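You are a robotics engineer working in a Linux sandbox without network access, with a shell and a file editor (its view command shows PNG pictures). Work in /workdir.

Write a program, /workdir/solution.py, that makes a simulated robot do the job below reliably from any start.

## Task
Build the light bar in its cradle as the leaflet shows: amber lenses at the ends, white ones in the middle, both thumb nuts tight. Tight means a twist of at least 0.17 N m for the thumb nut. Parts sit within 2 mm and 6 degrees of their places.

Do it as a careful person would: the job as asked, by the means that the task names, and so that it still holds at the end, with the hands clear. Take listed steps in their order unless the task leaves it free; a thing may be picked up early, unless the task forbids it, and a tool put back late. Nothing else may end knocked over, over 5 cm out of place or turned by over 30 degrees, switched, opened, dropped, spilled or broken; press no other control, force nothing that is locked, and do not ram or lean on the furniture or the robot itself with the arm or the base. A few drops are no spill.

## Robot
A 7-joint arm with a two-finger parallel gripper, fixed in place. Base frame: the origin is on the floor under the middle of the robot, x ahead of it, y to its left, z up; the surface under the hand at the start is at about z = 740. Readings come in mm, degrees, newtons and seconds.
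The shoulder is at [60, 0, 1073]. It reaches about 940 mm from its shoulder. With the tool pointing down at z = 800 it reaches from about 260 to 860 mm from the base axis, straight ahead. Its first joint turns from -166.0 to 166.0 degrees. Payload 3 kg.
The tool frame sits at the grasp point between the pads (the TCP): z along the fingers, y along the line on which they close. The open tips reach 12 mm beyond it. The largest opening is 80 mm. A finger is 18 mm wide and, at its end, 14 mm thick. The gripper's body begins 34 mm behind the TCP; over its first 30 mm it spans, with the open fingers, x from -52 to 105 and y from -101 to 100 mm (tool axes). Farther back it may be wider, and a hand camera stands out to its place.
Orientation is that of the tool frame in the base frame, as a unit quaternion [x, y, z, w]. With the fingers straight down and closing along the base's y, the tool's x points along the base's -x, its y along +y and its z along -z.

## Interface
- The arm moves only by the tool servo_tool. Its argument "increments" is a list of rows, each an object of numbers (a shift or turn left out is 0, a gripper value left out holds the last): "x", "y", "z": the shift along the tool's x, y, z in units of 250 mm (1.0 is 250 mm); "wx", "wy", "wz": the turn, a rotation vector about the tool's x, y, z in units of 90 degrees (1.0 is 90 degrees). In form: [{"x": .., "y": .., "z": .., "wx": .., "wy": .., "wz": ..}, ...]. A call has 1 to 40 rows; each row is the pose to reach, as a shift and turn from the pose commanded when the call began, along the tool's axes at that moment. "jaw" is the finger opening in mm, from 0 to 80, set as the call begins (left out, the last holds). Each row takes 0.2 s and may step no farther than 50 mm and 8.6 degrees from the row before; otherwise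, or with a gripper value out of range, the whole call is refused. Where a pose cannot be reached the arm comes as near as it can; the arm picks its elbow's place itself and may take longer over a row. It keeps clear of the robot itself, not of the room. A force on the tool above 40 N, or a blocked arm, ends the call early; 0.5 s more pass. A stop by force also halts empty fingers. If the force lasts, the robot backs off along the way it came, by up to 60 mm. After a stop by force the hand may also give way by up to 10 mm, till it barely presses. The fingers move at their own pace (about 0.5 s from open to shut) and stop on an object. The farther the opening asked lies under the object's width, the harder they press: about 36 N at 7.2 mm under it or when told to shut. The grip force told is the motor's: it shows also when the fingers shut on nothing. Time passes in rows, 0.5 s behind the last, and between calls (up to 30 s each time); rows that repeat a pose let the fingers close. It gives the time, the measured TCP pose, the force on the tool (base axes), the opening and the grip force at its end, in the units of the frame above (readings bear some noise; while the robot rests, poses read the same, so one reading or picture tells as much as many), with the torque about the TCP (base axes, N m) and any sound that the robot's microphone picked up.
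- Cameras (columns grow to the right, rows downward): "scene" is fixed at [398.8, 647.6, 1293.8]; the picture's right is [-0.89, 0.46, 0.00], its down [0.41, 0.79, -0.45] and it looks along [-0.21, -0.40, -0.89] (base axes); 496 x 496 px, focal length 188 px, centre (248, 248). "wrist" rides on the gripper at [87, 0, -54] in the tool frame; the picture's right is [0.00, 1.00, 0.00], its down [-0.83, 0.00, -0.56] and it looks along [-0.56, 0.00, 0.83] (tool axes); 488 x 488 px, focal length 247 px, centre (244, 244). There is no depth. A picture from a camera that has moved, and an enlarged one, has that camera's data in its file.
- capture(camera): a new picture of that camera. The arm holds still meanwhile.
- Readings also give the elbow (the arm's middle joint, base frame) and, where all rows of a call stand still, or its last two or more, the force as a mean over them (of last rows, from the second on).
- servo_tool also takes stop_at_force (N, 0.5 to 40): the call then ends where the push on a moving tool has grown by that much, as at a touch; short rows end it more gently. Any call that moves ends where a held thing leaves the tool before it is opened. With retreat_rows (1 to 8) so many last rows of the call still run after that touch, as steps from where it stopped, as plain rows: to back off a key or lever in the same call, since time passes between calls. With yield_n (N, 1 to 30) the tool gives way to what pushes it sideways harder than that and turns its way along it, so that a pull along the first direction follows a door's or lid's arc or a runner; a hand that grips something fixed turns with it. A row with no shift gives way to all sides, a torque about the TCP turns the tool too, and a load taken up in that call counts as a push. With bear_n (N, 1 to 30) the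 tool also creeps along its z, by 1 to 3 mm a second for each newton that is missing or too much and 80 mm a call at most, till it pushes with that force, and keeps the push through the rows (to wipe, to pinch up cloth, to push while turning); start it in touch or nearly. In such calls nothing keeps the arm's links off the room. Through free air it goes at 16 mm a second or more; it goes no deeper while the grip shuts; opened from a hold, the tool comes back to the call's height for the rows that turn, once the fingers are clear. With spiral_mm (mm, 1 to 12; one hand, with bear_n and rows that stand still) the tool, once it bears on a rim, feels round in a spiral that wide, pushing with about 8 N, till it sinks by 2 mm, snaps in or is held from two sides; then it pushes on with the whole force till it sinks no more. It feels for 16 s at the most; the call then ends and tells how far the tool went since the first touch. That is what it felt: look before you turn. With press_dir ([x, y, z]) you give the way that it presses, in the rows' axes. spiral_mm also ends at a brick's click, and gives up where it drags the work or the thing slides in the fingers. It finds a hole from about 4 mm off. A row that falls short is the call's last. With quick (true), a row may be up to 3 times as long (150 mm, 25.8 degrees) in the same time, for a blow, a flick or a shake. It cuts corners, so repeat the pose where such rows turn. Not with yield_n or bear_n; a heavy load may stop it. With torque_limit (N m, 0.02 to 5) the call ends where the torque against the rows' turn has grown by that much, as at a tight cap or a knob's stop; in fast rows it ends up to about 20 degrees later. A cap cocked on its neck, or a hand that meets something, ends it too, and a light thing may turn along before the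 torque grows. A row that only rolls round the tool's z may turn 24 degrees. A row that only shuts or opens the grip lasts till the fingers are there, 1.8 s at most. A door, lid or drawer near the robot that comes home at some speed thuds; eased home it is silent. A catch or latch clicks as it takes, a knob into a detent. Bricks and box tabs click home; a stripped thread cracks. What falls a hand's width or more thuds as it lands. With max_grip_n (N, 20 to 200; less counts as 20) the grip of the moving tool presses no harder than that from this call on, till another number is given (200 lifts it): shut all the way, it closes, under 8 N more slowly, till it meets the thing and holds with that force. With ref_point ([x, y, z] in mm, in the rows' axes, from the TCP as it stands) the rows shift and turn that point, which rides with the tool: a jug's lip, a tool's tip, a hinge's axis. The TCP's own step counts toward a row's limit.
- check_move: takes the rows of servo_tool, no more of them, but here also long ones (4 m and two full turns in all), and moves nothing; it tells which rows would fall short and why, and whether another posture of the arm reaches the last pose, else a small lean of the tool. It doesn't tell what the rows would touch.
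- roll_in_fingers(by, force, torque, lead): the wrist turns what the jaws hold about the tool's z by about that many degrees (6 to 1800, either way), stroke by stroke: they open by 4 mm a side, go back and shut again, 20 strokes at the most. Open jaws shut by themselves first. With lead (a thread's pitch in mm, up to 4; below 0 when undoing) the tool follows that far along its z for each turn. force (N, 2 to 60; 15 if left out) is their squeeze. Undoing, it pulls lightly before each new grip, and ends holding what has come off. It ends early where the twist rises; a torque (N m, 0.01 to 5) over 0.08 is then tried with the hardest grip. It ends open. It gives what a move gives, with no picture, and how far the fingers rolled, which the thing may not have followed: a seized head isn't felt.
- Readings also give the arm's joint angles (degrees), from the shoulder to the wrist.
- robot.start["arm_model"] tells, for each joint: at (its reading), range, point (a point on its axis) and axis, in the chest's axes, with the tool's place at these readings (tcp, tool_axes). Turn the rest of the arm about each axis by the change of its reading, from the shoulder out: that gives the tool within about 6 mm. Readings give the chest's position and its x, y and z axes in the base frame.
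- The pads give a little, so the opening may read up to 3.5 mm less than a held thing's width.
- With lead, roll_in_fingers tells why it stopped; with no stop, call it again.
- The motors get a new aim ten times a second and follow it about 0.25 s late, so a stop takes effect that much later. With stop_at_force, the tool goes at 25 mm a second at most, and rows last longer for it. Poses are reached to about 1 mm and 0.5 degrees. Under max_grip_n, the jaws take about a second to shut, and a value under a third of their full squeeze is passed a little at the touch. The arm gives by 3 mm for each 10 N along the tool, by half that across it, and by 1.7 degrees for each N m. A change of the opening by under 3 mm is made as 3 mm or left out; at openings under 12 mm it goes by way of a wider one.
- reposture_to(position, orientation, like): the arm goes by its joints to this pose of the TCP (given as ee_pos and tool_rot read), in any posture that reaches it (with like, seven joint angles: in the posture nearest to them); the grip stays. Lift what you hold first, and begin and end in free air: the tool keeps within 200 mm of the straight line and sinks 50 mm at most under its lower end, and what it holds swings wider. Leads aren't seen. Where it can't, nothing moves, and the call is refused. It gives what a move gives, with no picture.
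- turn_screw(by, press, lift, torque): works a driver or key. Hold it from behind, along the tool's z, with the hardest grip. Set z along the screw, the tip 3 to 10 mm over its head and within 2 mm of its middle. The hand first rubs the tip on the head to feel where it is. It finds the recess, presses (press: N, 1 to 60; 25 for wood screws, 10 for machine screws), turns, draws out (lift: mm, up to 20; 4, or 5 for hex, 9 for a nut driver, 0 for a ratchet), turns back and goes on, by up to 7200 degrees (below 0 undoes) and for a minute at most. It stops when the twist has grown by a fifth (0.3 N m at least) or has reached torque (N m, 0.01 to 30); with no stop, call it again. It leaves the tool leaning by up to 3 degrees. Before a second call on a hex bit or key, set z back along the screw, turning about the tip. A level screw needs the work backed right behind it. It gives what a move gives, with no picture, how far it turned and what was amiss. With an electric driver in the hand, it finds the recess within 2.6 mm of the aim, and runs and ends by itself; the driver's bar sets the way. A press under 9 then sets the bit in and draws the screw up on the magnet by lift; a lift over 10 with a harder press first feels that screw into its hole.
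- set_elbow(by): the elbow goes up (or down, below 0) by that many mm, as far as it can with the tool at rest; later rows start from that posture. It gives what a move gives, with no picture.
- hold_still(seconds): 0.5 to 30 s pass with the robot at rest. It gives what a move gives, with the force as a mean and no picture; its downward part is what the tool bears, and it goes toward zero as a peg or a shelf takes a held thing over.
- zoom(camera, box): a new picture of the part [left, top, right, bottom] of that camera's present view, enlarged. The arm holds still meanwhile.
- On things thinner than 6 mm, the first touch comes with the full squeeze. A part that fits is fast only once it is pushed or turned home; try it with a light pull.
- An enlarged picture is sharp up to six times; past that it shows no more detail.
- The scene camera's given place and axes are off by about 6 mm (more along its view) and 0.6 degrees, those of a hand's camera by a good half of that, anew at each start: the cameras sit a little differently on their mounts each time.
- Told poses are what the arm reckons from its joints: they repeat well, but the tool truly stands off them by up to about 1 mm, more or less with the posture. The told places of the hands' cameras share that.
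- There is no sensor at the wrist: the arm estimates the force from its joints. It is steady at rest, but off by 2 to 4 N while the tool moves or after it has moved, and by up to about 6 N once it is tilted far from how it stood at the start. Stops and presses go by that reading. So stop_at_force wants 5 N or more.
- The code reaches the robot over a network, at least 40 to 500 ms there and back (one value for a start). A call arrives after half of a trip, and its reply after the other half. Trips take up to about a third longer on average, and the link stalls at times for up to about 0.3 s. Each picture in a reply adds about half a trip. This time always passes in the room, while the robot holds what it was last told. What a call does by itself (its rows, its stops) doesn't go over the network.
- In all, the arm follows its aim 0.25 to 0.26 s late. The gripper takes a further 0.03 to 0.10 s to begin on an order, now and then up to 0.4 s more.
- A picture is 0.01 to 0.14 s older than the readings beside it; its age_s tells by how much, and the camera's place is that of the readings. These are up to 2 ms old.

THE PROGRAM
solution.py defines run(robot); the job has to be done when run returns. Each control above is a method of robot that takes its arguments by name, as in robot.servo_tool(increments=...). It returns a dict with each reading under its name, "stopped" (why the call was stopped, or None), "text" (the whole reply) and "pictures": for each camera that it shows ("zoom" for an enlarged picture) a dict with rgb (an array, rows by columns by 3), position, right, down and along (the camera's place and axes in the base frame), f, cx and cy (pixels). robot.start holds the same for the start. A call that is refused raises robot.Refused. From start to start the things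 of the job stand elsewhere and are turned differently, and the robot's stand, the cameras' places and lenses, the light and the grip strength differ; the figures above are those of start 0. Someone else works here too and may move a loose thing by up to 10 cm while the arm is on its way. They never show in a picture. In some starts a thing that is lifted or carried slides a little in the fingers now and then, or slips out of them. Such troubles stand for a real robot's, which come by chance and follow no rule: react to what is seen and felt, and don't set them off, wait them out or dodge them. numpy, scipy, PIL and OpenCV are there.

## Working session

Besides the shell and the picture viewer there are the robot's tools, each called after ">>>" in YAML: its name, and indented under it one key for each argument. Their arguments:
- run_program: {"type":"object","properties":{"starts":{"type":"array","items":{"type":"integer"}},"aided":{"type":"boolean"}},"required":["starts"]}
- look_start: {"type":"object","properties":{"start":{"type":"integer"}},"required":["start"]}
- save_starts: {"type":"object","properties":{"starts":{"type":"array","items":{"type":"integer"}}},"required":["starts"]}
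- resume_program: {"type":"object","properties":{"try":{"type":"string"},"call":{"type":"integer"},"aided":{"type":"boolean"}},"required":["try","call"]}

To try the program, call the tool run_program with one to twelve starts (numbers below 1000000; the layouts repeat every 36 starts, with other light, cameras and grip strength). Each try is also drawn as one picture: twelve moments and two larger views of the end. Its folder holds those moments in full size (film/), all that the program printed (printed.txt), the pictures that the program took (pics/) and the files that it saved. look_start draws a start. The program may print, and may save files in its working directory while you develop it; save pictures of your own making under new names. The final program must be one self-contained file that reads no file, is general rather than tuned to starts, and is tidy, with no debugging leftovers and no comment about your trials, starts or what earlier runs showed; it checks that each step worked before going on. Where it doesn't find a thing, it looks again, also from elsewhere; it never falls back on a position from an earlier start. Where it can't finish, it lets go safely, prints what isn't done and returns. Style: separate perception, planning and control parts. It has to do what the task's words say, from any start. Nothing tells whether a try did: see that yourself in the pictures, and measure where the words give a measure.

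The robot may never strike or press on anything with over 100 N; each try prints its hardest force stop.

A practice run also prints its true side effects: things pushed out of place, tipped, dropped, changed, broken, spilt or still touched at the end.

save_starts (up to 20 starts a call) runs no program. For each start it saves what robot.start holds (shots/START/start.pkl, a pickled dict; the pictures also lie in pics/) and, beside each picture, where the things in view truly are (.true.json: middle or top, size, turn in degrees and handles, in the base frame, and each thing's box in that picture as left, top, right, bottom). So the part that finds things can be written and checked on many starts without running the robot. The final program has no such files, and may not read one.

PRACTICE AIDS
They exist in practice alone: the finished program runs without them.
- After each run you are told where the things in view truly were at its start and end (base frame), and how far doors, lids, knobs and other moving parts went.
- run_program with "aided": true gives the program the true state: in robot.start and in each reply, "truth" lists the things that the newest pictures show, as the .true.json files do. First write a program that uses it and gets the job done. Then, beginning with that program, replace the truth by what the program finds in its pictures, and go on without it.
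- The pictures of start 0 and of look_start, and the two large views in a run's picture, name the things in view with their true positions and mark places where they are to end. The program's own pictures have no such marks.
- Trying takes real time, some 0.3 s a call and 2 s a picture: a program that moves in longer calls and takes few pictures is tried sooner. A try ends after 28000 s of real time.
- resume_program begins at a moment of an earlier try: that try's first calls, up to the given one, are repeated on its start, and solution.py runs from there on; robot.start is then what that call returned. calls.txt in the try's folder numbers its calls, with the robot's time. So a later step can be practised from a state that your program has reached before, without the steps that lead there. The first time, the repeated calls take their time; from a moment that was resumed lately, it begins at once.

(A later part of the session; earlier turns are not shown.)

```bash
cd /workdir && sed -n 520,1095p solution.py
```

```text
    return result


def match_widely(picture, shape, guess, spread, faces=()):
    """Like match, for a guess that may be far off. It takes clearly more evidence to leave it."""
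    spread = np.array(spread, float)
    offsets = np.random.default_rng(0).normal(size=(12, 6)) * spread
    offsets[0] = 0
    far = max((match(picture, shape, guess @ pose(*offset), spread / 2, faces)
               for offset in offsets), key=lambda fit: fit.evidence)
    far, near = (match(picture, shape, start, spread / 4, faces) for start in (far.pose, guess))
    alike = (abs(twist(inverse(near.pose) @ far.pose)) < spread / 3).all()
    return far if far.evidence > (1.0 if alike else 1.25) * near.evidence else near


def tints(rgb):
    """Brightness, blueness and redness on a log scale, where light and cast are mere offsets."""
    return np.log(rgb + 4) @ np.float32([[1 / 3, -0.5, 1], [1 / 3, -0.5, -1], [1 / 3, 1, 0]])


def ramp(values, none, full):
    return np.clip((values - none) / (full - none), 0, 1)


def blur(image, sigma):
    return cv2.GaussianBlur(image, (0, 0), sigma)


@lru_cache(maxsize=2)
def colour_maps(picture):
    """How well each pixel suits each colour name, judged against the table around it."""
    values = tints(blur(picture.rgb, 0.8))
    reference = np.median(values, (0, 1)) if picture.table_tint is None else picture.table_tint
    light, blue, red = np.moveaxis(values - np.float32(reference), 2, 0)
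    scale = picture.focal / (picture.eye[2] - TABLE_Z)
    table = ramp(np.hypot(blue, red), 0.06, 0.03) + 1e-4
    light = light - blur(table * light, 30 * scale) / blur(table, 30 * scale)
    neutral = ramp(blue, 0.04, 0.09) * ramp(blue, 0.45, 0.3) * ramp(red, 0.04, 0.01)
    amber = ramp(red + 0.29 * blue, -0.02, 0.03)
    plain = ramp(np.hypot(blue, red), 0.12, 0.06)
    return {"plain": plain, "odd": 1 - plain * ramp(abs(light), 0.35, 0.2),
            "dull": ramp(abs(blue), 0.4, 0.25), "dim": ramp(light, 0.28, 0.12),
            "neutral": neutral, "white": neutral * ramp(light, 0.05, 0.2),
            "grey": neutral * ramp(light, 0.3, 0.15) * ramp(light, -0.6, -0.45),
            "black": ramp(light, -0.2, -0.45), "blue": ramp(blue, 0.3, 0.5),
            "yellow": ramp(blue, -0.12, -0.3) * (1 - amber), "amber": ramp(red, 0.05, 0.12) * amber,
            "ridge": ramp(light - blur(light, 4 * scale), 0.0, 0.08)}


def patch_masks(kind, points):
    """Which of the points (in the part's frame) belong to each of its colours."""
    masks = {}
    for colour, x, y, half_x, half_y in kind.patches:
        inside = (abs(points[..., 0] - x) <= half_x) & (abs(points[..., 1] - y) <= half_y)
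        masks = {name: mask & ~inside for name, mask in masks.items()}
        if colour:
            masks[colour] = masks.get(colour, False) | inside
    return masks


def level_grid(low, high, cell, z):
    xs, ys = (np.arange(start, end + cell / 2, cell) for start, end in zip(low, high))
    return np.stack(np.broadcast_arrays(xs, ys[:, None], z), -1)


def colour_score(picture, kind, frame, faces=()):
    """How well the colours on a part's top suit it, from 0 to 1."""
    half = np.array(kind.size[:2]) / 2 + 20
    points = level_grid(-half, half, 3.0 if kind.long else 1.5, kind.size[2]).reshape(-1, 3)
    shares = []
    for colour, mask in patch_masks(kind, points).items():
        placed = transform(frame, points[mask])
        placed = placed[picture.shows(placed, faces)]
        if len(placed):
            shares.append(picture.sample(picture.project(placed), picture.colours[colour]).mean())
    return float(np.prod(shares) ** (1 / len(shares))) if shares else 0.0


def likely_poses(picture, kind, extent, faces):
    """Poses on the table where the colours suit this kind, best first."""
    middle = picture.eye[:2]
    coarse = level_grid(middle - extent, middle + extent, 10.0, TABLE_Z + kind.size[2])
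    seen = picture.shows(coarse.reshape(-1, 3), faces).reshape(coarse.shape[:2])
    if not seen.any():
        return []
    cell = 4.0 if kind.long else 2.0
    grid = level_grid(coarse[seen].min(0)[:2], coarse[seen].max(0)[:2], cell, coarse[0, 0, 2])
    columns, rows = np.moveaxis(np.rint((grid - coarse[0, 0])[..., :2] / 10).astype(int), 2, 0)
    pixels = picture.project(grid)
    layers = {patch[0]: picture.sample(pixels, picture.colours[patch[0]]) * seen[rows, columns]
              for patch in kind.patches if patch[0]}
    half = np.ceil((kind.radius + 20) / cell) * cell * np.ones(2)
    window = level_grid(-half, half, cell, 0.0)
    yaws = np.arange(0, kind.symmetry, np.degrees(3 * cell / kind.radius) * 0.7)
    scores = np.ones((len(yaws), *grid.shape[:2]), np.float32)
    for score, yaw in zip(scores, yaws):
        for colour, mask in patch_masks(kind, window @ rotation([0, 0, yaw])).items():
            score *= cv2.filter2D(layers[colour], -1, np.float32(mask / mask.sum()),
                                  borderType=cv2.BORDER_CONSTANT)
    best = blur(scores.max(0), 1.0) + 0.01 * blur(scores.max(0), 6.0)
    peaks = np.argwhere((best == ndimage.maximum_filter(best, 13)) & (best > 0.5 ** len(layers)))
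    peaks = sorted(map(tuple, peaks), key=lambda peak: -best[peak])[:10]
    return [pose(*grid[peak][:2], TABLE_Z, yaw=yaws[scores[(..., *peak)].argmax()])
            for peak in peaks]


@dataclass(eq=False)
class Part:
    """A thing as it was last seen; quality is how sure that sighting was."""
    kind: Kind
    pose: np.ndarray
    quality: float = 0.0

    @property
    def astray(self):
        """Whether it does anything else than stand on the table."""
        return lean(self.pose) > 4 or self.pose[2, 3] > TABLE_Z + 4.5

    @property
    def stance(self):
        """The number of the side that is down."""
        return int(np.argmax([self.pose[2] @ side[:, 2] for side in self.kind.sides]))

    @property
    def floor(self):
        """The level frame on the table under it."""
        lowest = self.pose @ self.kind.sides[self.stance]
        return pose(*lowest[:2, 3], TABLE_Z, yaw=heading(lowest))

    def levelled(self):
        return Part(self.kind, self.floor @ inverse(self.kind.sides[self.stance]), self.quality)


def corners(part, margin=0.0):
    """The corners of the box around a part."""
    half_x, half_y, _ = np.array(part.kind.size) / 2 + margin
    rings = ring(half_x, half_y, 0), ring(half_x, half_y, part.kind.size[2])
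    return transform(part.pose, ring_corners(rings).reshape(-1, 3))


def faces_of(parts):
    return [transform(part.pose, part.kind.shape.faces) for part in parts]


def overlap(first, second):
    """Whether either part's middle lies on the other's footprint."""
    return any((abs((inverse(one.floor) @ other.floor)[:2, 3])
                < np.array(one.kind.size[:2]) / 2 + 8).all()
               for one, other in ((first, second), (second, first)))


def fit_standing(picture, kind, guess, spread, faces=()):
    """Fit a part near a guess, also trying the poses in which it would look much the same."""
    fit = match(picture, kind.shape, guess, spread, faces)
    if fit.support < 0.3:
        return fit
    others = [guess @ pose(yaw=90)] if kind is MODULE else []
    others += [fit.pose @ pose(x) for x in range(-60, 61, 12) if kind.long and x]
    return max([fit, *(match(picture, kind.shape, other, spread, faces) for other in others)],
               key=lambda found: found.support * found.pieces / (found.pieces + 10))


@cache
def surface_points(kind):
    """Points all over a kind's faces."""
    spacing = 12.0 if kind.size[0] > 400 else 5.0
    clouds = []
    for a, b, c, d in kind.shape.faces:
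        u, v = (np.linspace(0, 1, int(np.linalg.norm(side) / spacing) + 2)[:, None]
                for side in (b - a, d - a))
        near, far = a + u * (b - a), d + u * (c - d)
        clouds.append((near + v[:, None] * (far - near)).reshape(-1, 3))
    points = np.concatenate(clouds)
    return points[np.unique(np.rint(points / 2.5), axis=0, return_index=True)[1]]


def right_colour(picture, kind, frame, faces=()):
    """Whether what shows of a part has the hue of its kind; a module's top has a yellow LED."""
    points = transform(frame, surface_points(kind))
    points = points[picture.shows(points, [transform(frame, kind.shape.faces), *faces])]
    if len(points) < 10:
        return False
    shares = {hue: picture.sample(picture.project(points), picture.colours[hue]).mean()
              for hue in ("amber", "yellow", "blue")} | {"": 0.3}
    if kind is MODULE and unit(picture.eye - frame[:3, 3]) @ frame[:3, 2] > 0.6:
        return 0.03 < shares["yellow"] < shares[""]
    return max(shares, key=shares.get) == kind.hue


def sighting(picture, kind, fit, faces=()):
    """A fitted part with its quality. Flawless colours make up for faint edges."""
    colours = colour_score(picture, kind, fit.pose, faces)
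    return Part(kind, fit.pose, colours * (fit.support + 0.2 * ramp(colours, 0.92, 0.97)))


def find(picture, kind, faces=(), extent=400.0):
    """All things in a picture that may be of this kind and stand on the table."""
    spread = (8, 6, 1.5, 0.3, 0.3, 2) if kind.long else (3, 3, 1, 0.3, 0.3, 6)
    fits = [fit_standing(picture, kind, guess, spread, faces)
            for guess in likely_poses(picture, kind, extent, faces)]
    return [sighting(picture, kind, fit, faces)
            for fit in fits if fit.pieces >= (50 if kind.long else 15)]


def find_leaflet(pictures, cradle):
    """The pose behind the cradle at which the leaflet's outline is brighter inside than outside."""
    edges = LEAFLET.shape.edges
    rim, facing = edges.mean(1), rotation([60, 0, 0])[:, 2]
    inward = np.cross(facing, unit(edges[:, 1] - edges[:, 0]))
    best = cradle @ pose(y=230)
    for cell, count in (7.0, 21), (2.0, 6), (0.7, 4):
        shifts = level_grid(np.full(2, -cell * count), np.full(2, cell * count), cell, 0.0)
        shifts, options = shifts.reshape(-1, 1, 3), []
        for yaw in np.arange(-count, count + 1) * cell / 7:
            frame, scores = best @ pose(yaw=yaw), 0.0
            for picture in pictures:
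                inner, outer = (picture.project(transform(frame, rim + depth * inward + shifts))
                                for depth in (2 + cell / 2, -2 - cell / 2))
                contrast = np.log((picture.sample(inner) + 4) / (picture.sample(outer) + 4))
                in_view = (abs(inner - picture.centre) < picture.centre).all(2)
                scores += (in_view * (ramp(contrast.min(2), 0.05, 0.25) - 0.35)).sum(1)
            options.append((scores.max(), frame @ pose(*shifts[scores.argmax(), 0])))
        score, best = max(options, key=lambda option: option[0])
    return Part(LEAFLET, best, score)


def directions(ends):
    """The nearest of twelve directions for each line in a picture."""
    across, down = (ends[:, 1] - ends[:, 0]).T
    return np.rint(np.arctan2(down, across) * 12 / np.pi).astype(int) % 12


def edge_maps(picture, shrink, known):
    """For each direction: where the shrunk picture has such an edge, and no known part has."""
    small = cv2.resize(picture.rgb, None, fx=1 / shrink, fy=1 / shrink,
                       interpolation=cv2.INTER_AREA)
    across, down = (cv2.Sobel(np.log(small + 12), -1, *order) / 8 for order in ((1, 0), (0, 1)))
    strength = np.linalg.norm(np.hypot(across, down), axis=2) + 1e-6
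    maps = np.float32([np.linalg.norm(down * np.cos(angle) - across * np.sin(angle), axis=2)
                       for angle in np.arange(12) * np.pi / 12])
    maps = (maps / strength) ** 16 * ramp(strength, 0.02, 0.06)
    for part in known:
        edges = transform(part.pose, part.kind.shape.edges)
        ends = picture.project(edges[picture.shows(edges.mean(1), faces_of(known))]) / shrink
        for line, direction in zip(np.rint(ends).astype(int).tolist(), directions(ends)):
            cv2.line(maps[direction], *line, 0, 3)
    maps = ndimage.gaussian_filter(ndimage.maximum_filter(maps, (1, 2, 2)), (0, 1, 1))
    return maps - 0.7 * ndimage.gaussian_filter(maps, (0, 8, 8))


def stray_turns(kind):
    """The ways in which a fallen part may be turned: flat on a side, and leaning anyhow."""
    flat = [pose(yaw=yaw) @ pose(0, 0, 0, *twist(inverse(side))[3:])
            for side in kind.sides for yaw in range(0, 180, 2 if kind.long else 6)]
    if kind.long:
        return flat, [pose(yaw=yaw) @ pose(roll=roll, pitch=pitch) for yaw, roll, pitch in
                      itertools.product(range(0, 180, 4), range(-45, 46, 15), (-12, 0, 12))]
    return flat, [
        pose(yaw=yaw) @ pose(pitch=tilt) @ pose(yaw=spin) for tilt in range(15, 166, 15)
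        for yaw in np.linspace(0, 360, int(30 * np.sin(np.radians(tilt))) + 1, endpoint=False)
        for spin in range(0, kind.symmetry, 15)]


class NewEdges:
    """The edges in a picture of a place that no known part accounts for."""

    def __init__(self, picture, kind, middle, known):
        self.picture, self.kind, self.ray = picture, kind, middle - picture.eye
        cell = 3.0 if kind.long else 1.2
        self.shrink = cell * picture.focal / np.linalg.norm(self.ray)
        self.pad = int(2.5 * (kind.radius + 20) / cell)
        maps = edge_maps(picture, self.shrink, known)
        self.shifted = np.lib.stride_tricks.sliding_window_view(
            np.pad(maps, [(0, 0)] + [(self.pad, self.pad)] * 2), maps.shape[1:], (1, 2))

    def scores(self, frame):
        """How well the part lies on them, both along and across, with its origin at each pixel."""
        eye = transform(inverse(frame), self.picture.eye)
        edges = self.kind.shape.edges_from(eye)
        edges = transform(frame, edges[~hidden(edges.mean(1), eye, self.kind.shape.faces)])
        ends = (self.picture.project(edges) - self.picture.project(frame[:3, 3])) / self.shrink
        columns, rows = np.clip(np.rint(ends.mean(1)).astype(int) + self.pad, 0, 2 * self.pad).T
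        ways = directions(ends)
        spins = np.exp(ways * 1j * np.pi / 6)
        along = (spins * spins.sum().conjugate()).real > 0
        first, second = (self.shifted[ways[group], rows[group], columns[group]].sum(0)
                         / np.float32(group.sum() + 2) for group in (along, ~along))
        return 0.25 * (first + second) + 0.5 * np.minimum(first, second)

    def score(self, frame):
        scores = self.scores(frame)
        pixel = (self.picture.project(frame[:3, 3]) + 0.5) / self.shrink
        column, row = np.clip(pixel.astype(int), 1, len(scores) - 1)
        return scores[row - 1:row + 2, column - 1:column + 2].max()

    def likely_poses(self, turns, count):
        """The poses with these turns in which the part suits this picture best."""
        kind, eye, options = self.kind, self.picture.eye, []
        for z, turn in itertools.product((15, 42, 70), turns):
            centre = eye + self.ray * (TABLE_Z + z - eye[2]) / self.ray[2]
            frame = pose(*centre) @ turn @ pose(z=-kind.size[2] / 2)
            scores = self.scores(frame)
            row, column = np.unravel_index(scores.argmax(), scores.shape)
            towards = self.picture.ray((np.array([column, row]) + 0.5) * self.shrink - 0.5)
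            swing = np.degrees(np.cross(unit(frame[:3, 3] - eye), towards))
            options.append((scores[row, column], pose(*eye, *swing) @ pose(*-eye) @ frame))
        spread = (8, 5, 10, 8, 5, 2) if kind.long else (5, 5, 5, 7, 7, 7)
        fits = [match(self.picture, kind.shape, guess, spread)
                for _, guess in sorted(options, key=lambda option: -option[0])[:8 * count]]
        fits.sort(key=lambda fit: -fit.evidence * self.score(fit.pose))
        return [fit.pose for fit in fits[:count]]


def has_room(part, others):
    """Whether a part is above the table, with its middle in none of the others."""
    def middle(thing):
        return thing.pose @ pose(z=thing.kind.size[2] / 2)

    def inside(other):
        offset = (inverse(middle(other)) @ middle(part))[:3, 3]
        return other.kind is not CRADLE and (abs(offset) < np.array(other.kind.size) / 2 - 2).all()

    return corners(part)[:, 2].min() > TABLE_Z - 7 and not any(map(inside, others))


def find_strays(pictures, kind, middle, known):
    """Sightings of a part that fell near a place, however it lies, from pictures all round."""
    views, options = [NewEdges(picture, kind, middle, known) for picture in pictures], []
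    flat, leaning = stray_turns(kind)
    for view, second in zip(views, pictures[1:] + pictures[:1]):
        for guess in view.likely_poses(flat, 4) + view.likely_poses(leaning, 7):
            ray = unit(guess[:3, 3] - view.picture.eye)
            frame = max((match(second, kind.shape, pose(*ray * depth) @ guess, (2, 2, 2, 4, 4, 3))
                         for depth in range(-18, 19, 6)), key=lambda found: found.evidence).pose
            checks = [match(picture, kind.shape, frame, (1, 1, 1, 2, 2, 1.5))
                      for picture in pictures]
            support = np.mean([check.support for check in checks])
            novelty = np.mean([other.score(check.pose) for other, check in zip(views, checks)])
            if (novelty > 0.2 and support + novelty / 2 > kind.shape.least + 0.2
                    and has_room(Part(kind, frame), known)
                    and all(right_colour(picture, kind, frame) for picture in pictures)):
                # Of two like ends, the one that faces up or away from the robot counts as the top.
                reverse = kind in REVERSIBLE and frame[:3, 2] @ middle < 0
                options.append((novelty * sum(check.evidence for check in checks),
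                                Part(kind, frame @ kind.sides[-1] if reverse else frame, 1.0)))
    return [part for _, part in sorted(options, key=lambda option: -option[0])]


def match_fingers(picture):
    """Where the pads seem to be; any offset from the tool is the camera's own."""
    pads = Shape()
    pads.edges = hand_shape(picture.opening).edges
    picture.screen = pads.faces
    return match(picture, pads, picture.tool, (3.5, 3.5, 4, 0.3, 0.3, 0.3))


def whitener(fit, slack):
    """The matrix that turns an error in a fitted pose into standard deviations."""
    covariance = np.linalg.inv(fit.information + 1e-6 * np.eye(6)) + np.diag(np.square(slack))
    return np.linalg.inv(np.linalg.cholesky(covariance))


def calibrate(finger_views, cradle_views):
    """The wrist camera's true mount and the cradle's pose, from (picture, match) pairs."""
    first = cradle_views[0][1].pose
    level = pose(*first[:2, 3], TABLE_Z, yaw=heading(first))
    slacks = [np.repeat([0.08, 0.1], 3)] * len(finger_views)
    slacks += [np.repeat([0.3, 0.05], 3)] * len(cradle_views)
    views = [(picture.tool, inverse(picture.camera) @ fit.pose, whitener(fit, slack))
             for (picture, fit), slack in zip(finger_views + cradle_views, slacks)]

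    def errors(values):
        mount, cradle = TOLD_MOUNT @ pose(*values[:6]), level @ pose(*values[6:])
        rows = [values / (4, 4, 4, 0.4, 0.4, 0.4, 50, 50, 1.0, 0.1, 0.1, 10)]
        for index, (tool, seen, weight) in enumerate(views):
            body = tool if index < len(finger_views) else cradle
            rows.append(weight @ twist(inverse(tool @ mount @ seen) @ body))
        return np.concatenate(rows)

    best = least_squares(errors, least_squares(errors, np.zeros(12)).x, loss="soft_l1", f_scale=2).x
    return TOLD_MOUNT @ pose(*best[:6]), level @ pose(*best[6:])


def table_tint(pictures, cradle):
    """The table's colour, from a band around the cradle."""
    points = level_grid((-205, -65), (205, 65), 5.0, 0.0).reshape(-1, 3)
    band = transform(cradle, points[(abs(points[:, :2]) > (183, 48)).any(1)])
    samples = [view.sample(view.project(band))[view.shows(band)] for view in pictures]
    return np.median(tints(np.concatenate(samples)), 0)


class Eye:
    """Takes pictures with the wrist camera, from wherever the arm stands."""

    def __init__(self, robot, arm):
        self.robot, self.arm = robot, arm
        self.mount, self.table_tint = TOLD_MOUNT, None
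        self.lens = robot.start["pictures"]["wrist"]

    def wide(self):
        return self.picture(self.robot.capture(camera="wrist")["pictures"]["wrist"])

    def close(self, points):
        """An enlarged picture of the square that holds these points."""
        local = transform(inverse(self.arm.tool @ self.mount), points)
        full = len(self.lens["rgb"])
        pixels = np.clip(full / 2 + self.lens["f"] * local[:, :2] / np.maximum(local[:, 2:], 1),
                         0, full)
        side = int(max(np.ptp(pixels, axis=0).max(), full / 4))
        corner = np.clip((pixels.min(0) + pixels.max(0) - side) / 2, 0, full - side).astype(int)
        return self._zoom(np.r_[corner, corner + side].tolist())

    def around(self, frame, reach):
        """An enlarged picture of the table under a frame."""
        angles = np.arange(8) * np.pi / 4
        rim = frame[:2, 3] + reach * np.c_[np.cos(angles), np.sin(angles)]
        return self.close(np.c_[rim, np.full(8, TABLE_Z + 25)])

    def halves(self):
        """Two enlarged pictures of the view above the fingers."""
        full = len(self.lens["rgb"])
        side = int(0.62 * full)
        return [self._zoom([left, 10, left + side, 10 + side]) for left in (0, full - side)]

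    def _zoom(self, box):
        return self.picture(self.robot.zoom(camera="wrist", box=box)["pictures"]["zoom"])

    def picture(self, data):
        return Picture(data, self.mount, self.arm.opening, self.table_tint)


class Bench:
    """What is known to stand on the table. The bar's frame is that of the seated heat sink."""

    def __init__(self, cradle, steps):
        self.cradle = Part(CRADLE, cradle)
        self.bar = cradle @ pose(z=CRADLE_FLOOR)
        self.scenery, self.loose, self.refuted = [Part(RIG, cradle)], [], []
        self.steps, self.done = steps, []
        self.reserved = []  # poses of the hand that a part which is moved aside has to leave free

    def wanted(self, kind):
        return sum(step.kind is kind and step not in self.done for step in self.steps)

    def stock(self, kind):
        """The surest sightings of a kind, as many as are still wanted."""
        parts = [part for part in self.loose if part.kind is kind]
        return sorted(parts, key=lambda part: -part.quality)[:self.wanted(kind)]

    def seated(self, step):
        return Part(step.kind, self.bar @ pose(step.x, 0, step.z))

    @property
    def built(self):
        return [self.cradle, *map(self.seated, self.done)]

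    @property
    def known(self):
        """The things that are beyond doubt: not faint, nor more of a kind than the kit has."""
        return self.built + [part for part in self.loose
                             if part.quality > FAIR and part in self.stock(part.kind)]

    def everything(self, *but):
        return [part for part in self.scenery + self.built + self.loose if part not in but]

    def spot(self, wides, halves):
        """Add the wanted parts that the pictures show: long ones from afar, small ones enlarged."""
        faces = faces_of(self.scenery + self.built)
        for picture, kind in itertools.product(wides + halves, LOOSE_KINDS):
            if self.wanted(kind) and kind.long == (picture in wides):
                for part in find(picture, kind, faces):
                    if self.credible(part):
                        self.enter(part)
        self.loose = [part for part in self.loose
                      if part.quality > FAIR or part in self.stock(part.kind)]

    def credible(self, part):
        """A sighting has to be the better, the more often such a one was refuted at its place."""
        doubts = sum(other.kind is part.kind and overlap(part, other) for other in self.refuted)
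        return (part.quality > (FAINT, FAIR, SURE)[min(doubts, 2)]
                and not any(overlap(part, other) for other in self.built))

    def enter(self, part):
        rivals = [other for other in self.loose if overlap(part, other)]
        if all(other.quality < part.quality for other in rivals):
            self.strike_off(*rivals)
            self.loose.append(part)

    def strike_off(self, *parts):
        self.loose = [part for part in self.loose if part not in parts]

    def enter_stray(self, part):
        """Add a part that was seen from all sides, in place of what it had been taken for."""
        self.strike_off(*(other for other in self.loose
                          if overlap(part, other) and other not in self.known))
        self.loose.append(part if part.astray else part.levelled())

    def unexplained(self, picture):
        """Spots on the table where something lies that is not known."""
        spots = likely_poses(picture, ODDMENT, 260.0, faces_of(self.scenery + self.known))
        return [spot for spot in spots if self.within_bounds(spot)
                and not any(overlap(Part(ODDMENT, spot), thing) for thing in self.known)]

    def within_bounds(self, frame):
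        """Whether a place belongs to the work place, which the leaflet and its drawings do not."""
        for leaflet in (part for part in self.scenery if part.kind is LEAFLET):
            x, y, _ = transform(inverse(leaflet.pose), frame[:3, 3])
            if abs(x) < LEAFLET.size[0] / 2 and y > -3:
                return False
        x, y, _ = transform(inverse(self.cradle.pose), frame[:3, 3])
        return -520 < x < 560 and -230 < y < 400

    def forget_missing(self, picture):
        """Strike off the loose parts that should be in plain view and are not."""
        for part in self.loose:
            if picture.shows(corners(part)[4:], faces_of(self.everything(part))).all():
                fit = match(picture, part.kind.shape, part.pose, STANDING)
                if not fit.seen and sighting(picture, part.kind, fit).quality < FAINT:
                    self.strike_off(part)

    def confirm(self, picture, part):
        """Sharpen a loose part's pose from close by, or strike it off if it is not there."""
        faces = faces_of(self.everything(part))
        fit = fit_standing(picture, part.kind, part.pose, STANDING, faces)
        if fit.support < 0.65:
            wide = match_widely(picture, part.kind.shape, fit.pose, (8, 8, 4, 6, 6, 12), faces)
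            moved = Part(part.kind, wide.pose)
            guesses = [moved.pose if moved.astray else moved.levelled().pose]
            guesses += [] if part.kind in REVERSIBLE else [fit.pose @ part.kind.sides[-1]]
            for guess in guesses:
                other = fit_standing(picture, part.kind, guess, STANDING, faces)
                fit = other if other.evidence > 1.2 * fit.evidence else fit
        unmoved = part.stance and fit.support > 0.3 and gap(fit.pose, part.pose) < 2
        if (fit.seen or unmoved) and right_colour(picture, part.kind, fit.pose, faces):
            part.pose, part.quality = fit.pose, max(part.quality, fit.support)
            return True
        self.strike_off(part)
        self.refuted.append(part)
        return False

    def measure_bar(self, picture, others=()):
        """Follow the heat sink, which has a little play in the cradle."""
        faces = faces_of([part for part in [*self.built, *others] if part.kind is not SINK])
        fit = match(picture, SINK.shape, self.bar, (0.5, 0.5, 0.2, 0.05, 0.05, 0.15), faces)
        if fit.support > 0.6:
            x, y, *_, yaw = twist(inverse(self.bar) @ fit.pose) * fit.pieces / (fit.pieces + 20)
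            self.bar = self.bar @ pose(x, y, yaw=yaw)

    def measure_seat(self, picture, step, held):
        """Where to aim: between the part's place on the bar and the part that it rests on."""
        if self.done:
            self.measure_bar(picture, [held])
        seat = self.seated(step).pose
        if step.base:
            base = self.seated(step.base)
            others = [self.seated(other) for other in self.done if other is not step.base]
            fit = match(picture, base.kind.shape, base.pose, (0.7, 0.7, 0.3, 0.1, 0.1, 0.7),
                        faces_of([held, *others]))
            if fit.support > 0.6:
                x, y, *_, yaw = twist(inverse(base.pose) @ fit.pose) / 2
                seat = seat @ pose(x, y, yaw=yaw)
        return seat

    def measure_placed(self, picture, step):
        """How a placed part sits against its place on the bar; None if it is not seen there."""
        seat = self.seated(step).pose
        others = [self.cradle, *(self.seated(other) for other in self.done if other is not step)]
        fit = match_widely(picture, step.kind.shape, seat, (2, 2, 4, 2, 2, 3), faces_of(others))
        if (fit.seen and fit.support > PLAINLY
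                and right_colour(picture, step.kind, fit.pose, faces_of(others))):
            return inverse(seat) @ fit.pose
        return None


# ======================================================================================
# Planning
```

```bash
cd /workdir && sed -n 1095,1620p solution.py
```

```text
# Planning
# ======================================================================================

SWINGS = 0, 15, -15, 30, -30  # of the elbow, from upright
# Boxes are (x0, x1, y0, y1, z0, z1). Those of the hand are one half of it, in the tool frame.
BODY_BOXES = np.array([(-24, 24, 0, 101, -64, -34), (-52, 34, 0, 101, -110, -48),
                       (-52, 34, 0, 104, -110, -64), (34, 107, 0, 48, -110, -36),
                       (-75, 75, 0, 75, -330, -110)])
BODY_POINTS = np.array([point for box in BODY_BOXES for point in itertools.product(
    np.linspace(*box[:2], 4), np.linspace(-box[3], box[3], 7), box[4:])])
WRIST_RADIUS = 68
# The bench stands in a corner. Seen from its cradle: side wall, back wall and window sill.
WALL_BOXES = np.array([(585, 2000, -2000, 2000, -2000, 2000), (-2000, 2000, 465, 2000, -2000, 2000),
                       (528, 2000, -2000, -192, -2000, 2000)])
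FREE_X, FREE_Y = 350, -100  # the hand can turn freely up to this x, and from this y on


def box_clearance(boxes, points):
    """Least distance from the points to the boxes; below zero inside."""
    beyond = np.maximum(boxes[:, None, ::2] - points, points - boxes[:, None, 1::2])
    distances = np.linalg.norm(np.maximum(beyond, 0), axis=2) + np.minimum(beyond.max(2), 0)
    return float(distances.min(initial=100.0))


def tool_pose(position, yaw, tilt=0.0, side=0.0):
    """The tool pointing down. At yaw 0 the camera is on the -x side.

    Tilt lifts the camera; side lifts one finger above the other.
    """
    return pose(*position, yaw=yaw) @ pose(roll=side) @ pose(pitch=180 + tilt)


def tool_leans(tool):
    """The tilt and the side of a tool pose."""
    x, y, z = tool[2, :3]
    return np.degrees(np.arctan2([x, y], [-z, np.hypot(x, z)]))


class Kinematics:
    """The arm's own model, used to choose postures that stay clear of joint limits and walls."""

    def __init__(self, start):
        model = start["arm_model"]
        chest = pose(*start["chest position"])
        chest[:3, :3] = np.transpose(start["chest axes"])
        self.zero = np.array(model["at"], float)
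        self.low, self.high = np.array(model["range"], float).T
        self.points = transform(chest, model["point"])
        self.axes = np.array(model["axis"]) @ chest[:3, :3].T
        tool = pose(*model["tcp"])
        tool[:3, :3] = np.transpose(model["tool_axes"])
        self.tool = chest @ tool
        self.shoulder, elbow, wrist = self.points[[0, 3, 5]]
        self.stretch = np.linalg.norm(elbow - self.shoulder) + np.linalg.norm(wrist - elbow)
        self.wrist = transform(inverse(self.tool), wrist)
        self.room = pose(1500, 1500)  # the cradle's frame, once it is found

    def polar(self, frame):
        """Distance and bearing from the shoulder, seen from above."""
        x, y = frame[:2, 3] - self.shoulder[:2]
        return float(np.hypot(x, y)), float(np.degrees(np.arctan2(y, x)))

    def place(self, distance, bearing, z):
        x, y, _ = self.shoulder + rotation([0, 0, bearing])[:, 0] * distance
        return np.array([x, y, z])

    def overhead(self, tool, z):
        """A pose taken to this height, and a little outward where the robot's own body is near."""
        distance, bearing = self.polar(tool)
        return pose(*self.place(max(distance, 320), bearing, z) - tool[:3, 3]) @ tool

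    def shifted(self, tool, shift):
        """A pose moved sideways, and turned so that the last joint stays as it is."""
        moved = pose(*tool[:3, 3] + shift)
        turn = wrap(self.polar(moved)[1] - self.polar(tool)[1])
        return moved @ pose(yaw=turn) @ pose(*-tool[:3, 3]) @ tool

    def off_wall(self, tool):
        """A pose taken as far from the side wall as the hand needs to turn."""
        x, y, _ = transform(inverse(self.room), tool[:3, 3])
        shift = self.room[:3, :2] @ (FREE_X - x, max(FREE_Y - y, 0))
        return self.shifted(tool, shift) if x > FREE_X + 1 else tool

    def wrist_turn(self, tool):
        """Roughly what the last joint reads at this pose."""
        middle = (self.low[6] + self.high[6]) / 2
        return middle + wrap(self.polar(tool)[1] - heading(tool) - middle)

    def forward(self, joints):
        moved, points, axes = np.eye(4), [], []
        for point, axis, angle in zip(self.points, self.axes, joints - self.zero):
            points.append(transform(moved, point))
            axes.append(moved[:3, :3] @ axis)
            moved[:3, :3] = moved[:3, :3] @ rotation(axis * angle)
            moved[:3, 3] = points[-1] - moved[:3, :3] @ point
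        return moved @ self.tool, np.array(points), np.array(axes)

    def wrist_points(self, joints):
        _, points, axes = self.forward(joints)
        return points[5] + np.outer((-65, 0, 65), axes[5])

    def wall_room(self, points):
        return box_clearance(WALL_BOXES, transform(inverse(self.room), points))

    def posture(self, tool, swings=SWINGS):
        """Joint angles for a pose, with the elbow as upright as may be; None if out of reach."""
        x, y, z = transform(inverse(tool), self.shoulder)
        if np.hypot(np.hypot(x, y) - np.hypot(*self.wrist[:2]), z - self.wrist[2]) > self.stretch:
            return None
        if self.wall_room(transform(tool, BODY_POINTS)) < 0:
            return None
        margin = np.array([3, 3, 3, 1, 3, 3, 4])
        for swing in swings:
            joints = self._solve(tool, swing)
            if joints is None:
                return None
            if (joints > self.low + margin).all() and (joints < self.high - margin).all():
                clear = self.wall_room(self.wrist_points(joints)) > WRIST_RADIUS
                return joints if clear and joints[3] > 34 else None
        return None

    def _solve(self, tool, swing):
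        joints = np.array([self.polar(tool)[1] - swing, 25, swing, 120, 0, 35,
                           self.wrist_turn(tool)])
        free = [0, 1, 3, 4, 5, 6]
        for _ in range(30):
            reached, points, axes = self.forward(joints)
            turn = cv2.Rodrigues(tool[:3, :3] @ reached[:3, :3].T)[0].ravel()
            error = np.r_[tool[:3, 3] - reached[:3, 3], 300 * turn]
            if np.linalg.norm(error) < 0.3:
                return joints
            jacobian = np.c_[np.cross(axes, reached[:3, 3] - points), 300 * axes][free].T
            step = np.linalg.solve(jacobian.T @ jacobian + 25 * np.eye(6), jacobian.T @ error)
            joints[free] += np.degrees(step) * min(1, 0.35 / abs(step).max())
        return None


@dataclass(eq=False)
class Step:
    """Put a part at x and z on the bar. It meets its first guide at entry above that seat."""
    kind: Kind
    x: float
    z: float
    entry: float
    base: "Step | None" = None

    def __str__(self):
        return self.kind.name + (f" at {self.x:+.0f} mm" if self.x else "")


def leaflet_steps():
    modules = [Step(MODULE, x, 24, 7) for x in SPOTS_X]
    reflectors = [Step(REFLECTOR, module.x, 34, 4, module) for module in modules]
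    colours = AMBER_LENS, WHITE_LENS, WHITE_LENS, AMBER_LENS
    return [Step(SINK, 0, 0, 9), Step(DRIVER, 0, 24, 7), *modules, *reflectors,
            *(Step(kind, base.x, 46, 5, base) for kind, base in zip(colours, reflectors)),
            *(Step(BLOCK, end * STUD_X, 24, STUD_TOP - 24) for end in ENDS), Step(COVER, 0, 25, 34),
            *(Step(NUT, end * STUD_X, 62, STUD_TOP - 62) for end in ENDS)]


def is_home(kind, offset):
    """Whether a part with this offset from its seat is in; a nut need only rest on its thread."""
    if offset is None or gap(offset, pose()) > 2.5 or offset[2, 3] < -2.5:
        return False
    highest = corners(Part(kind, offset))[:4, 2].max()
    return highest < THREAD + 2 if kind is NUT else highest < 2.8 and abs(heading(offset)) < 5


def slid_past_thread(kind, offset):
    """Whether this is a nut that went down its stud unturned, as it does the wrong way up."""
    return kind is NUT and offset[2, 3] < THREAD / 2


def correction(kind, offset):
    """A heat sink that hangs on the cradle's rim by one end has to go towards the other."""
    rise = offset[2, 0] * kind.size[0]
    return pose(-0.6 * np.sign(rise)) if kind is SINK and abs(rise) > 3 else pose()


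def cloud_of(parts, near=None):
    cloud = np.concatenate([transform(part.pose, surface_points(part.kind)) for part in parts])
    return cloud if near is None else cloud[np.hypot(*(cloud[:, :2] - near[:2, 3]).T) < 330]


def finger_boxes(opening):
    inner = opening / 2
    return np.array([(-9, 9, inner, inner + 14.5, -6, TIP_REACH),
                     (-10, 10, inner + 3, inner + 22, -14, -6),
                     (-11, 11, inner + 3, inner + 28, -35, -14)])


def clearance(tool, opening, cloud):
    """Room around the hand. Its body, known less exactly than the fingers, needs 2 mm more."""
    points = transform(inverse(tool), cloud)
    points[:, 1] = abs(points[:, 1])
    points = points[(abs(points[:, 0]) < 135) & (points[:, 1] < 135) & (points[:, 2] < 40)]
    body = min(box_clearance(BODY_BOXES, points[points[:, 2] < -5]),
               transform(tool, BODY_POINTS)[:, 2].min() - TABLE_Z)
    return min(body - 2, box_clearance(finger_boxes(opening), points[abs(points[:, 0]) < 35]))


def reachable(kinematics, tool, cloud, swings=SWINGS):
    """Whether the arm can come down to this pose from above, with its wrist clear of things."""
    joints = kinematics.posture(raised(tool, -3), swings)
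    if joints is None or kinematics.posture(raised(tool, 75), swings) is None:
        return False
    wrist = kinematics.wrist_points(joints)
    return min(wrist[:, 2].min() - TABLE_Z, cdist(wrist, cloud).min(initial=np.inf)) > WRIST_RADIUS


def lifted_clear(tools, opening, cloud, room):
    """The least lift that leaves this much room around the hand at all of these poses."""
    for lift in range(0, 301, 10):
        if all(clearance(raised(tool, lift), opening, cloud) >= room for tool in tools):
            break
    return lift


@dataclass
class Grasp:
    """A way to take a part. An awkward one only serves to move it to a better spot."""
    tool: np.ndarray
    width: float
    awkward: bool
    cost: float
    opening: float = 0.0


def tip_corners(width):
    """The finger tips' inner corners when shut on this width, then their outer ones when open."""
    return ring_corners([ring(9, width / 2 + out, TIP_REACH) for out in (0, 21)]).reshape(-1, 3)


def grasp_effort(kind, turn, tilt, side, shift, lift):
    """Least for an upright hand that closes across the bar, in the middle of the part."""
    skew = 0 if kind is NUT else abs(wrap(turn, 90))
    lengthwise = kind.long and turn % 180 > 0
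    narrow = kind.size[turn % 180 in (75, 90, 105)] < 30
    if shift and (skew > 15 or narrow or lengthwise) or lengthwise and (side or abs(tilt) > 20):
        return np.inf
    return (abs(tilt) + 8 * (tilt < 0) + 4 * abs(side) + abs(shift) + 1.2 * lift + 35 * lengthwise
            + 25 * bool(turn % kind.symmetry) + {0: 0, 15: 35, 30: 55, 45: 40}[skew])


@cache
def grasp_options(kind):
    """All ways to take a part, in its own frame, easiest first.

    The cover can also be taken through its middle windows, by the bridge between them.
    """
    points, options = surface_points(kind), []
    wall = kind.size[2] - 4 * (kind is MODULE)
    turns = range(0, 360, {SINK: 180, COVER: 90}.get(kind, 15))
    sides = (0, 4, -4, 9, -9, 16, -16) + (2, -2) * kind.long
    for turn, shift in itertools.product(turns, (0, 8, -8)):
        frame = pose(yaw=turn) @ pose(shift)
        local = abs(transform(inverse(frame), points))
        width = BRIDGE if kind is COVER and turn % 180 else 2 * local[local[:, 0] < 12, 1].max()
        tips = tip_corners(width)
        for tilt, side, lift in itertools.product((0, 10, -10, 20, -20, 30, -30, 40), sides,
                                                  (0, 4, 7, 10)):
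            cost = grasp_effort(kind, turn, tilt, side, shift, lift)
            tool = frame @ tool_pose((0, 0, 0), 0, tilt, side) @ pose(z=-5)
            heights = transform(tool, tips)[:, 2]
            lift += max(kind.grip_z - tool[2, 3], 1.7 - heights.min())
            if cost < np.inf and lift + heights[:4].reshape(2, 2).min(1).max() < wall - 3.5:
                square = kind is NUT or turn % (180 if kind.long else 90) == 0
                handy = square and -10 <= tilt <= 20 and abs(side) < 7
                options.append(Grasp(raised(tool, lift), width, not handy, cost))
    return sorted(options, key=lambda option: option.cost)


@cache
def rolling_options(kind, stance):
    """All ways to take a toppled part, first those that can roll it a quarter towards upright.

    Those across its corners only serve to get it out of a tight spot.
    """
    options = []
    for turn in range(0, 360, 15):
        frame = kind.sides[stance] @ pose(yaw=turn)
        local = transform(inverse(frame), surface_points(kind))
        half_length, half_width, height = local.max(0)
        if turn % 90:
            options += [Grasp(frame @ tool_pose((0, 0, z + TIP_REACH), 0), 2 * half_width, True,
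                              1000 + abs(wrap(turn, 90)) + z) for z in np.arange(2, height - 7, 4)]
            continue
        wall = local[local[:, 1] > half_width - 0.5]
        for tilt, shift, z in itertools.product((-30, -25, -20, -10, 0, 30, 40, 45, 50, 55),
                                                (-1, 0, 1), np.arange(2, height - 7, 8)):
            tool = tool_pose((shift * (half_length - 5), 0, z), 0, tilt)
            tool = tool @ pose(9 * np.sign(tilt), 0, -TIP_REACH)
            touching = (abs(transform(inverse(tool), wall)[:, ::2] - (0, 3)) < 9).all(1).sum()
            if touching > 2 and box_clearance(BODY_BOXES, transform(inverse(tool), local)) > 4:
                cost = 4 * best_rest(kind, inverse(frame @ tool))[0] + 150 / touching
                options.append(Grasp(frame @ tool, 2 * half_width, True, cost))
    return sorted(options, key=lambda option: option.cost)


def ways_to_take(part):
    return rolling_options(part.kind, part.stance) if part.stance else grasp_options(part.kind)


def plan_grasp(kinematics, part, cloud, now, failed=(), loyalty=0):
    """The easiest grasp within reach: roomy, near the present pose, and unlike those that failed.

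    Loyalty is what it costs to turn the hand from how it stands now.
    """
    best = None
    for option in ways_to_take(part):
        if best and option.cost + 50 / 7 >= best.cost:
            break
        tool = part.pose @ option.tool
        lift = max(0, TABLE_Z + 1.2 - transform(tool, tip_corners(option.width))[:, 2].min())
        if lift > 2.5:
            continue
        tool = raised(tool, lift)
        cost = option.cost + 0.02 * abs(kinematics.wrist_turn(tool) - kinematics.wrist_turn(now))
        cost += loyalty * (angle_between(tool, now) > 6)
        cost += part.astray * abs(tool_leans(tool)).sum() / 2
        cost += 30 * sum(gap(tool, old) < 20 and angle_between(tool, old) < 8 for old in failed)
        for slack in 7, 3.5:
            opening = option.width + 2 * slack
            room = min(clearance(tool, opening, cloud), slack)
            if room > 0.5 and not (best and best.cost <= cost + 50 / room):
                if reachable(kinematics, tool, cloud):
                    best = Grasp(tool, option.width, option.awkward, cost + 50 / room, opening)
            if not -3 < room < slack:
                break
    return best


def plan_descent(part, tool):
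    """Tool poses that bring the open fingers down along the part's sides, slowly at the end."""
    across = part.pose[:3, np.argmax(abs(tool[:3, 1] @ part.pose[:3, :3]))]
    upward = unit(np.array([0, 0, 1]) - across[2] * across)
    poses = [pose(*upward * height) @ tool for height in (34, 4, 2, 0)]
    return [raised(poses[0], 10), *poses]


def squared(part, tool, opening):
    """A part's pose in the hand, turned flat against the pads if the opening shows that it did."""
    side = part.kind.sides[part.stance]
    held, size = inverse(tool) @ part.pose @ side, abs(side[:3, :3].T) @ part.kind.size
    across = held[1, :2]
    axes = [axis for axis in (0, 1) if abs(opening - size[axis]) < 1.5 and abs(across[axis]) > 0.3]
    if axes and part.kind is not NUT:
        axis = max(axes, key=lambda axis: abs(across[axis]))
        held = held @ pose(yaw=wrap(np.degrees(np.arctan2(across[1], across[0])) - 90 * axis, 180))
    return held @ inverse(side)


def plan_placing(kinematics, step, seat, held, opening, cloud):
    """The held part's frame, renamed by its symmetry so that the hand fits; None if it cannot.

    The camera is best kept over the middle of the bar, away from the studs.
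    """
    options = []
    for turn in np.arange(0, 360, step.kind.symmetry):
        tool = seat @ inverse(held @ pose(yaw=turn))
        room = clearance(raised(tool, 2), opening + 2, cloud)
        outward = np.sign(step.x + 1) * (inverse(seat) @ tool)[0, 0]
        if room > 0 and (abs(tool_leans(tool)) < (25, 7)).all():
            options.append((min(room, 3) - outward, turn, tool))
    for _, turn, tool in sorted(options, key=lambda option: -option[0]):
        if reachable(kinematics, tool, cloud):
            return held @ pose(yaw=turn)
    return None


def setting_down(kind, held, spot):
    """The tool pose that gives a held part this pose on the table, as far as the hand can lean."""
    tool = spot @ inverse(held)
    leans, outline = np.clip(tool_leans(tool), (-38, -16), (58, 16)), corners(Part(kind, held))
    for share in np.linspace(1, 0.4, 10):
        tool = tool_pose(tool[:3, 3], heading(tool), *leans * share)
        part, tips, body = (transform(tool, points)[:, 2].min()
                            for points in (outline, tip_corners(0), BODY_POINTS))
        if part < min(tips, body - 5):
            break
    return raised(tool, TABLE_Z - min(part, tips, body - 5))


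def best_rest(kind, held):
    """The most upright way to lay a held part down so that it stays: (cost, pose over the spot)."""
    options = []
    for side in kind.sides:
        *footprint, height = abs(side[:3, :3].T) @ kind.size
        tipping = min(0.75 * np.degrees(np.arctan2(min(footprint), height)), 35)
        reached = setting_down(kind, held, raised(inverse(side), TABLE_Z)) @ held
        fall = corners(Part(kind, reached))[:, 2].min() - TABLE_Z
        options.append((lean(side) + 90 * (lean(reached @ side) / tipping) ** 2 + 10 * fall,
                        inverse(side)))
    return min(options, key=lambda option: option[0])


def plan_parking(kinematics, bench, kind, held, tool):
    """A pose on free table by the cradle in which a held part can be left, to be taken anew."""
    cloud, (_, rest) = cloud_of(bench.everything()), best_rest(kind, held)
    taken = np.concatenate([cloud, *(transform(hand, np.r_[BODY_POINTS, tip_corners(80)])
                                     for hand in bench.reserved)])
    half_x, half_y = np.array(kind.size[:2]) / 2 + (10 if kind.long else 22)
    footprint = np.array([(-half_x, half_x, -half_y, half_y, -5, 80)])
    grip, options = raised(setting_down(kind, held, raised(rest, TABLE_Z)), -TABLE_Z), []
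    for x, y, yaw in itertools.product(range(-450, FREE_X + 1, 25), range(-160, 161, 20),
                                       range(0, 360, 180 if kind.long else 45)):
        spot = bench.cradle.pose @ pose(x, y, yaw=yaw)
        if kind.long or 340 < kinematics.polar(spot)[0] < 720:
            roll = abs(kinematics.wrist_turn(spot @ grip) - kinematics.wrist_turn(tool))
            options.append((gap(spot, tool) + roll, spot))
    options.sort(key=lambda option: option[0])

    def effort(spot):
        grasp = plan_grasp(kinematics, Part(kind, spot @ rest), cloud, spot @ grip)
        return grasp.cost + gap(spot, tool) / 50 if grasp else np.inf

    for lift, swings in (1, [0]), (11, SWINGS), (31, SWINGS):
        rated = []
        for stride in 1, 7, 31:
            free = (spot for _, spot in options[::stride]
                    if box_clearance(footprint, transform(inverse(spot), taken)) > 0
                    and clearance(raised(spot @ grip, lift), 70, cloud) > 3
                    and reachable(kinematics, raised(spot @ grip, lift), cloud, swings))
            rated += [(effort(spot), spot) for spot in itertools.islice(free, 20)]
            if any(cost < ways_to_take(Part(kind, rest))[0].cost + 70 for cost, _ in rated):
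                break
        if rated:
            return min(rated, key=lambda option: option[0])[1] @ rest
    return None


def bend(kinematics, start, goal):
    """A path of tool poses that bends around the robot and keeps within the wrist's range."""
    first, last = (np.array([*kinematics.polar(tool), tool[2, 3], kinematics.wrist_turn(tool),
                             *tool_leans(tool)]) for tool in (start, goal))
    _, sweep, _, roll, *leans = last - first
    count = int(max(gap(start, goal) / 30, np.linalg.norm([sweep - roll, *leans]) / 7.4)) + 2
    return [tool_pose(kinematics.place(distance, bearing, z), bearing - wrist, tilt, side)
            for distance, bearing, z, wrist, tilt, side in np.linspace(first, last, count)]


def route(kinematics, start, goal):
    """A path of tool poses on which the hand does its turning away from the wall."""
    stops, path = [start, kinematics.off_wall(start), kinematics.off_wall(goal), goal], [start]
    for here, there in zip(stops, stops[1:]):
        path += [] if here is there else bend(kinematics, here, there)[1:]
    return path


def routes_over_table(kinematics, start, goal, kind, cloud):
    """Routes with their costs, cheapest first: short, and over bare table rather than the work."""
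    things, options = cKDTree(cloud[:, :2]), []
    detours = [] if kind.long else itertools.product((95, 150), range(0, 360, 20))
    for reach, way in (0, 0), *detours:
        via = kinematics.shifted(goal, rotation([0, 0, way])[:, 0] * reach)
        if reach and not (320 < kinematics.polar(via)[0] < 720 and kinematics.off_wall(via) is via):
            continue
        path = route(kinematics, start, via) + route(kinematics, via, goal)[1:] * bool(reach)
        points = np.array([tool[:2, 3] for tool in path])
        exposed = ramp(things.query(points[1:])[0], kind.radius + 15, kind.radius - 10)
        options.append((np.linalg.norm(np.diff(points, axis=0), axis=1) @ (1 + 4 * exposed), path))
    return sorted(options, key=lambda option: option[0])


def plan_carry(kinematics, start, goal, kind, held, cloud):
    """A low route on which the held part and the hand pass just clear of what stands below."""
    best, best_cost = None, np.inf
    for cost, path in routes_over_table(kinematics, start, goal, kind, cloud):
        if cost > best_cost:
            break
        heights = []
        for tool in path:
            lowest = min(corners(Part(kind, tool @ held))[:, 2].min(), tool[2, 3] - 15)
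            flat = Part(kind, tool @ held).floor
            below = (abs(transform(inverse(flat), cloud)[:, :2]) < np.array(kind.size[:2]) / 2 + 25)
            lift = cloud[below.all(1), 2].max(initial=TABLE_Z + 35) + 16 + 14 * kind.long - lowest
            heights.append(tool[2, 3] + lift + lifted_clear([raised(tool, lift)], 60, cloud, 8))
        heights[-1] = max(heights[-1], goal[2, 3])
        heights = ndimage.grey_dilation(heights, structure=[-40, -20, 0, 0, 0, -20, -40],
                                        mode="nearest")
        path = [raised(tool, z - tool[2, 3]) for tool, z in zip(path, heights)]
        cost += 4 * (heights.max() - heights[-1])
        cost += 300 * sum(kinematics.posture(tool) is None for tool in path[1::3])
        if cost < best_cost:
            best, best_cost = path, cost
    return best + [goal]


def plan_entry(step, seat, held, wobble):
    """Tool poses that lower a part into its seat: slowly at both ends, wobbling at the first."""
    if wobble:
        sway = (0, wobble - 0.8, 0.5) if step.kind.long else (wobble, wobble, 0)
        phases = np.arange(12) * np.pi / 3
        start = [pose(sway[0] * np.sin(phase), sway[1] * np.cos(phase), height,
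                      yaw=sway[2] * np.sin(phase))
                 for phase, height in zip(phases, step.entry + np.linspace(1, -3, 12))]
    else:
        start = [pose(z=step.entry + height) for height in (1, -1, -3)]
    finish = [pose(z=height) for height in (5, 3, 1, -1, -3) if height < step.entry - 3]
    offsets = [pose(z=step.entry + 15), pose(z=step.entry + 3), *start, *finish]
    return [seat @ offset @ inverse(held) for offset in offsets]


# ======================================================================================
# Control
# ======================================================================================

TRAVEL_Z = TABLE_Z + 165  # a move by the joints may sag by 50 mm, and must still clear the studs


class Arm:
    """Moves the tool, and keeps track of the commanded pose from which all rows are reckoned."""

    def __init__(self, robot, kinematics):
        self.robot, self.kinematics = robot, kinematics
        self.reading = robot.start
        self.aim, self.asked_opening = self.tool, self.opening

    @property
    def tool(self):
        frame = pose(*self.reading["ee_pos"])
        frame[:3, :3] = Rotation.from_quat(self.reading["tool_rot"]).as_matrix()
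        return frame

    @property
    def opening(self):
```

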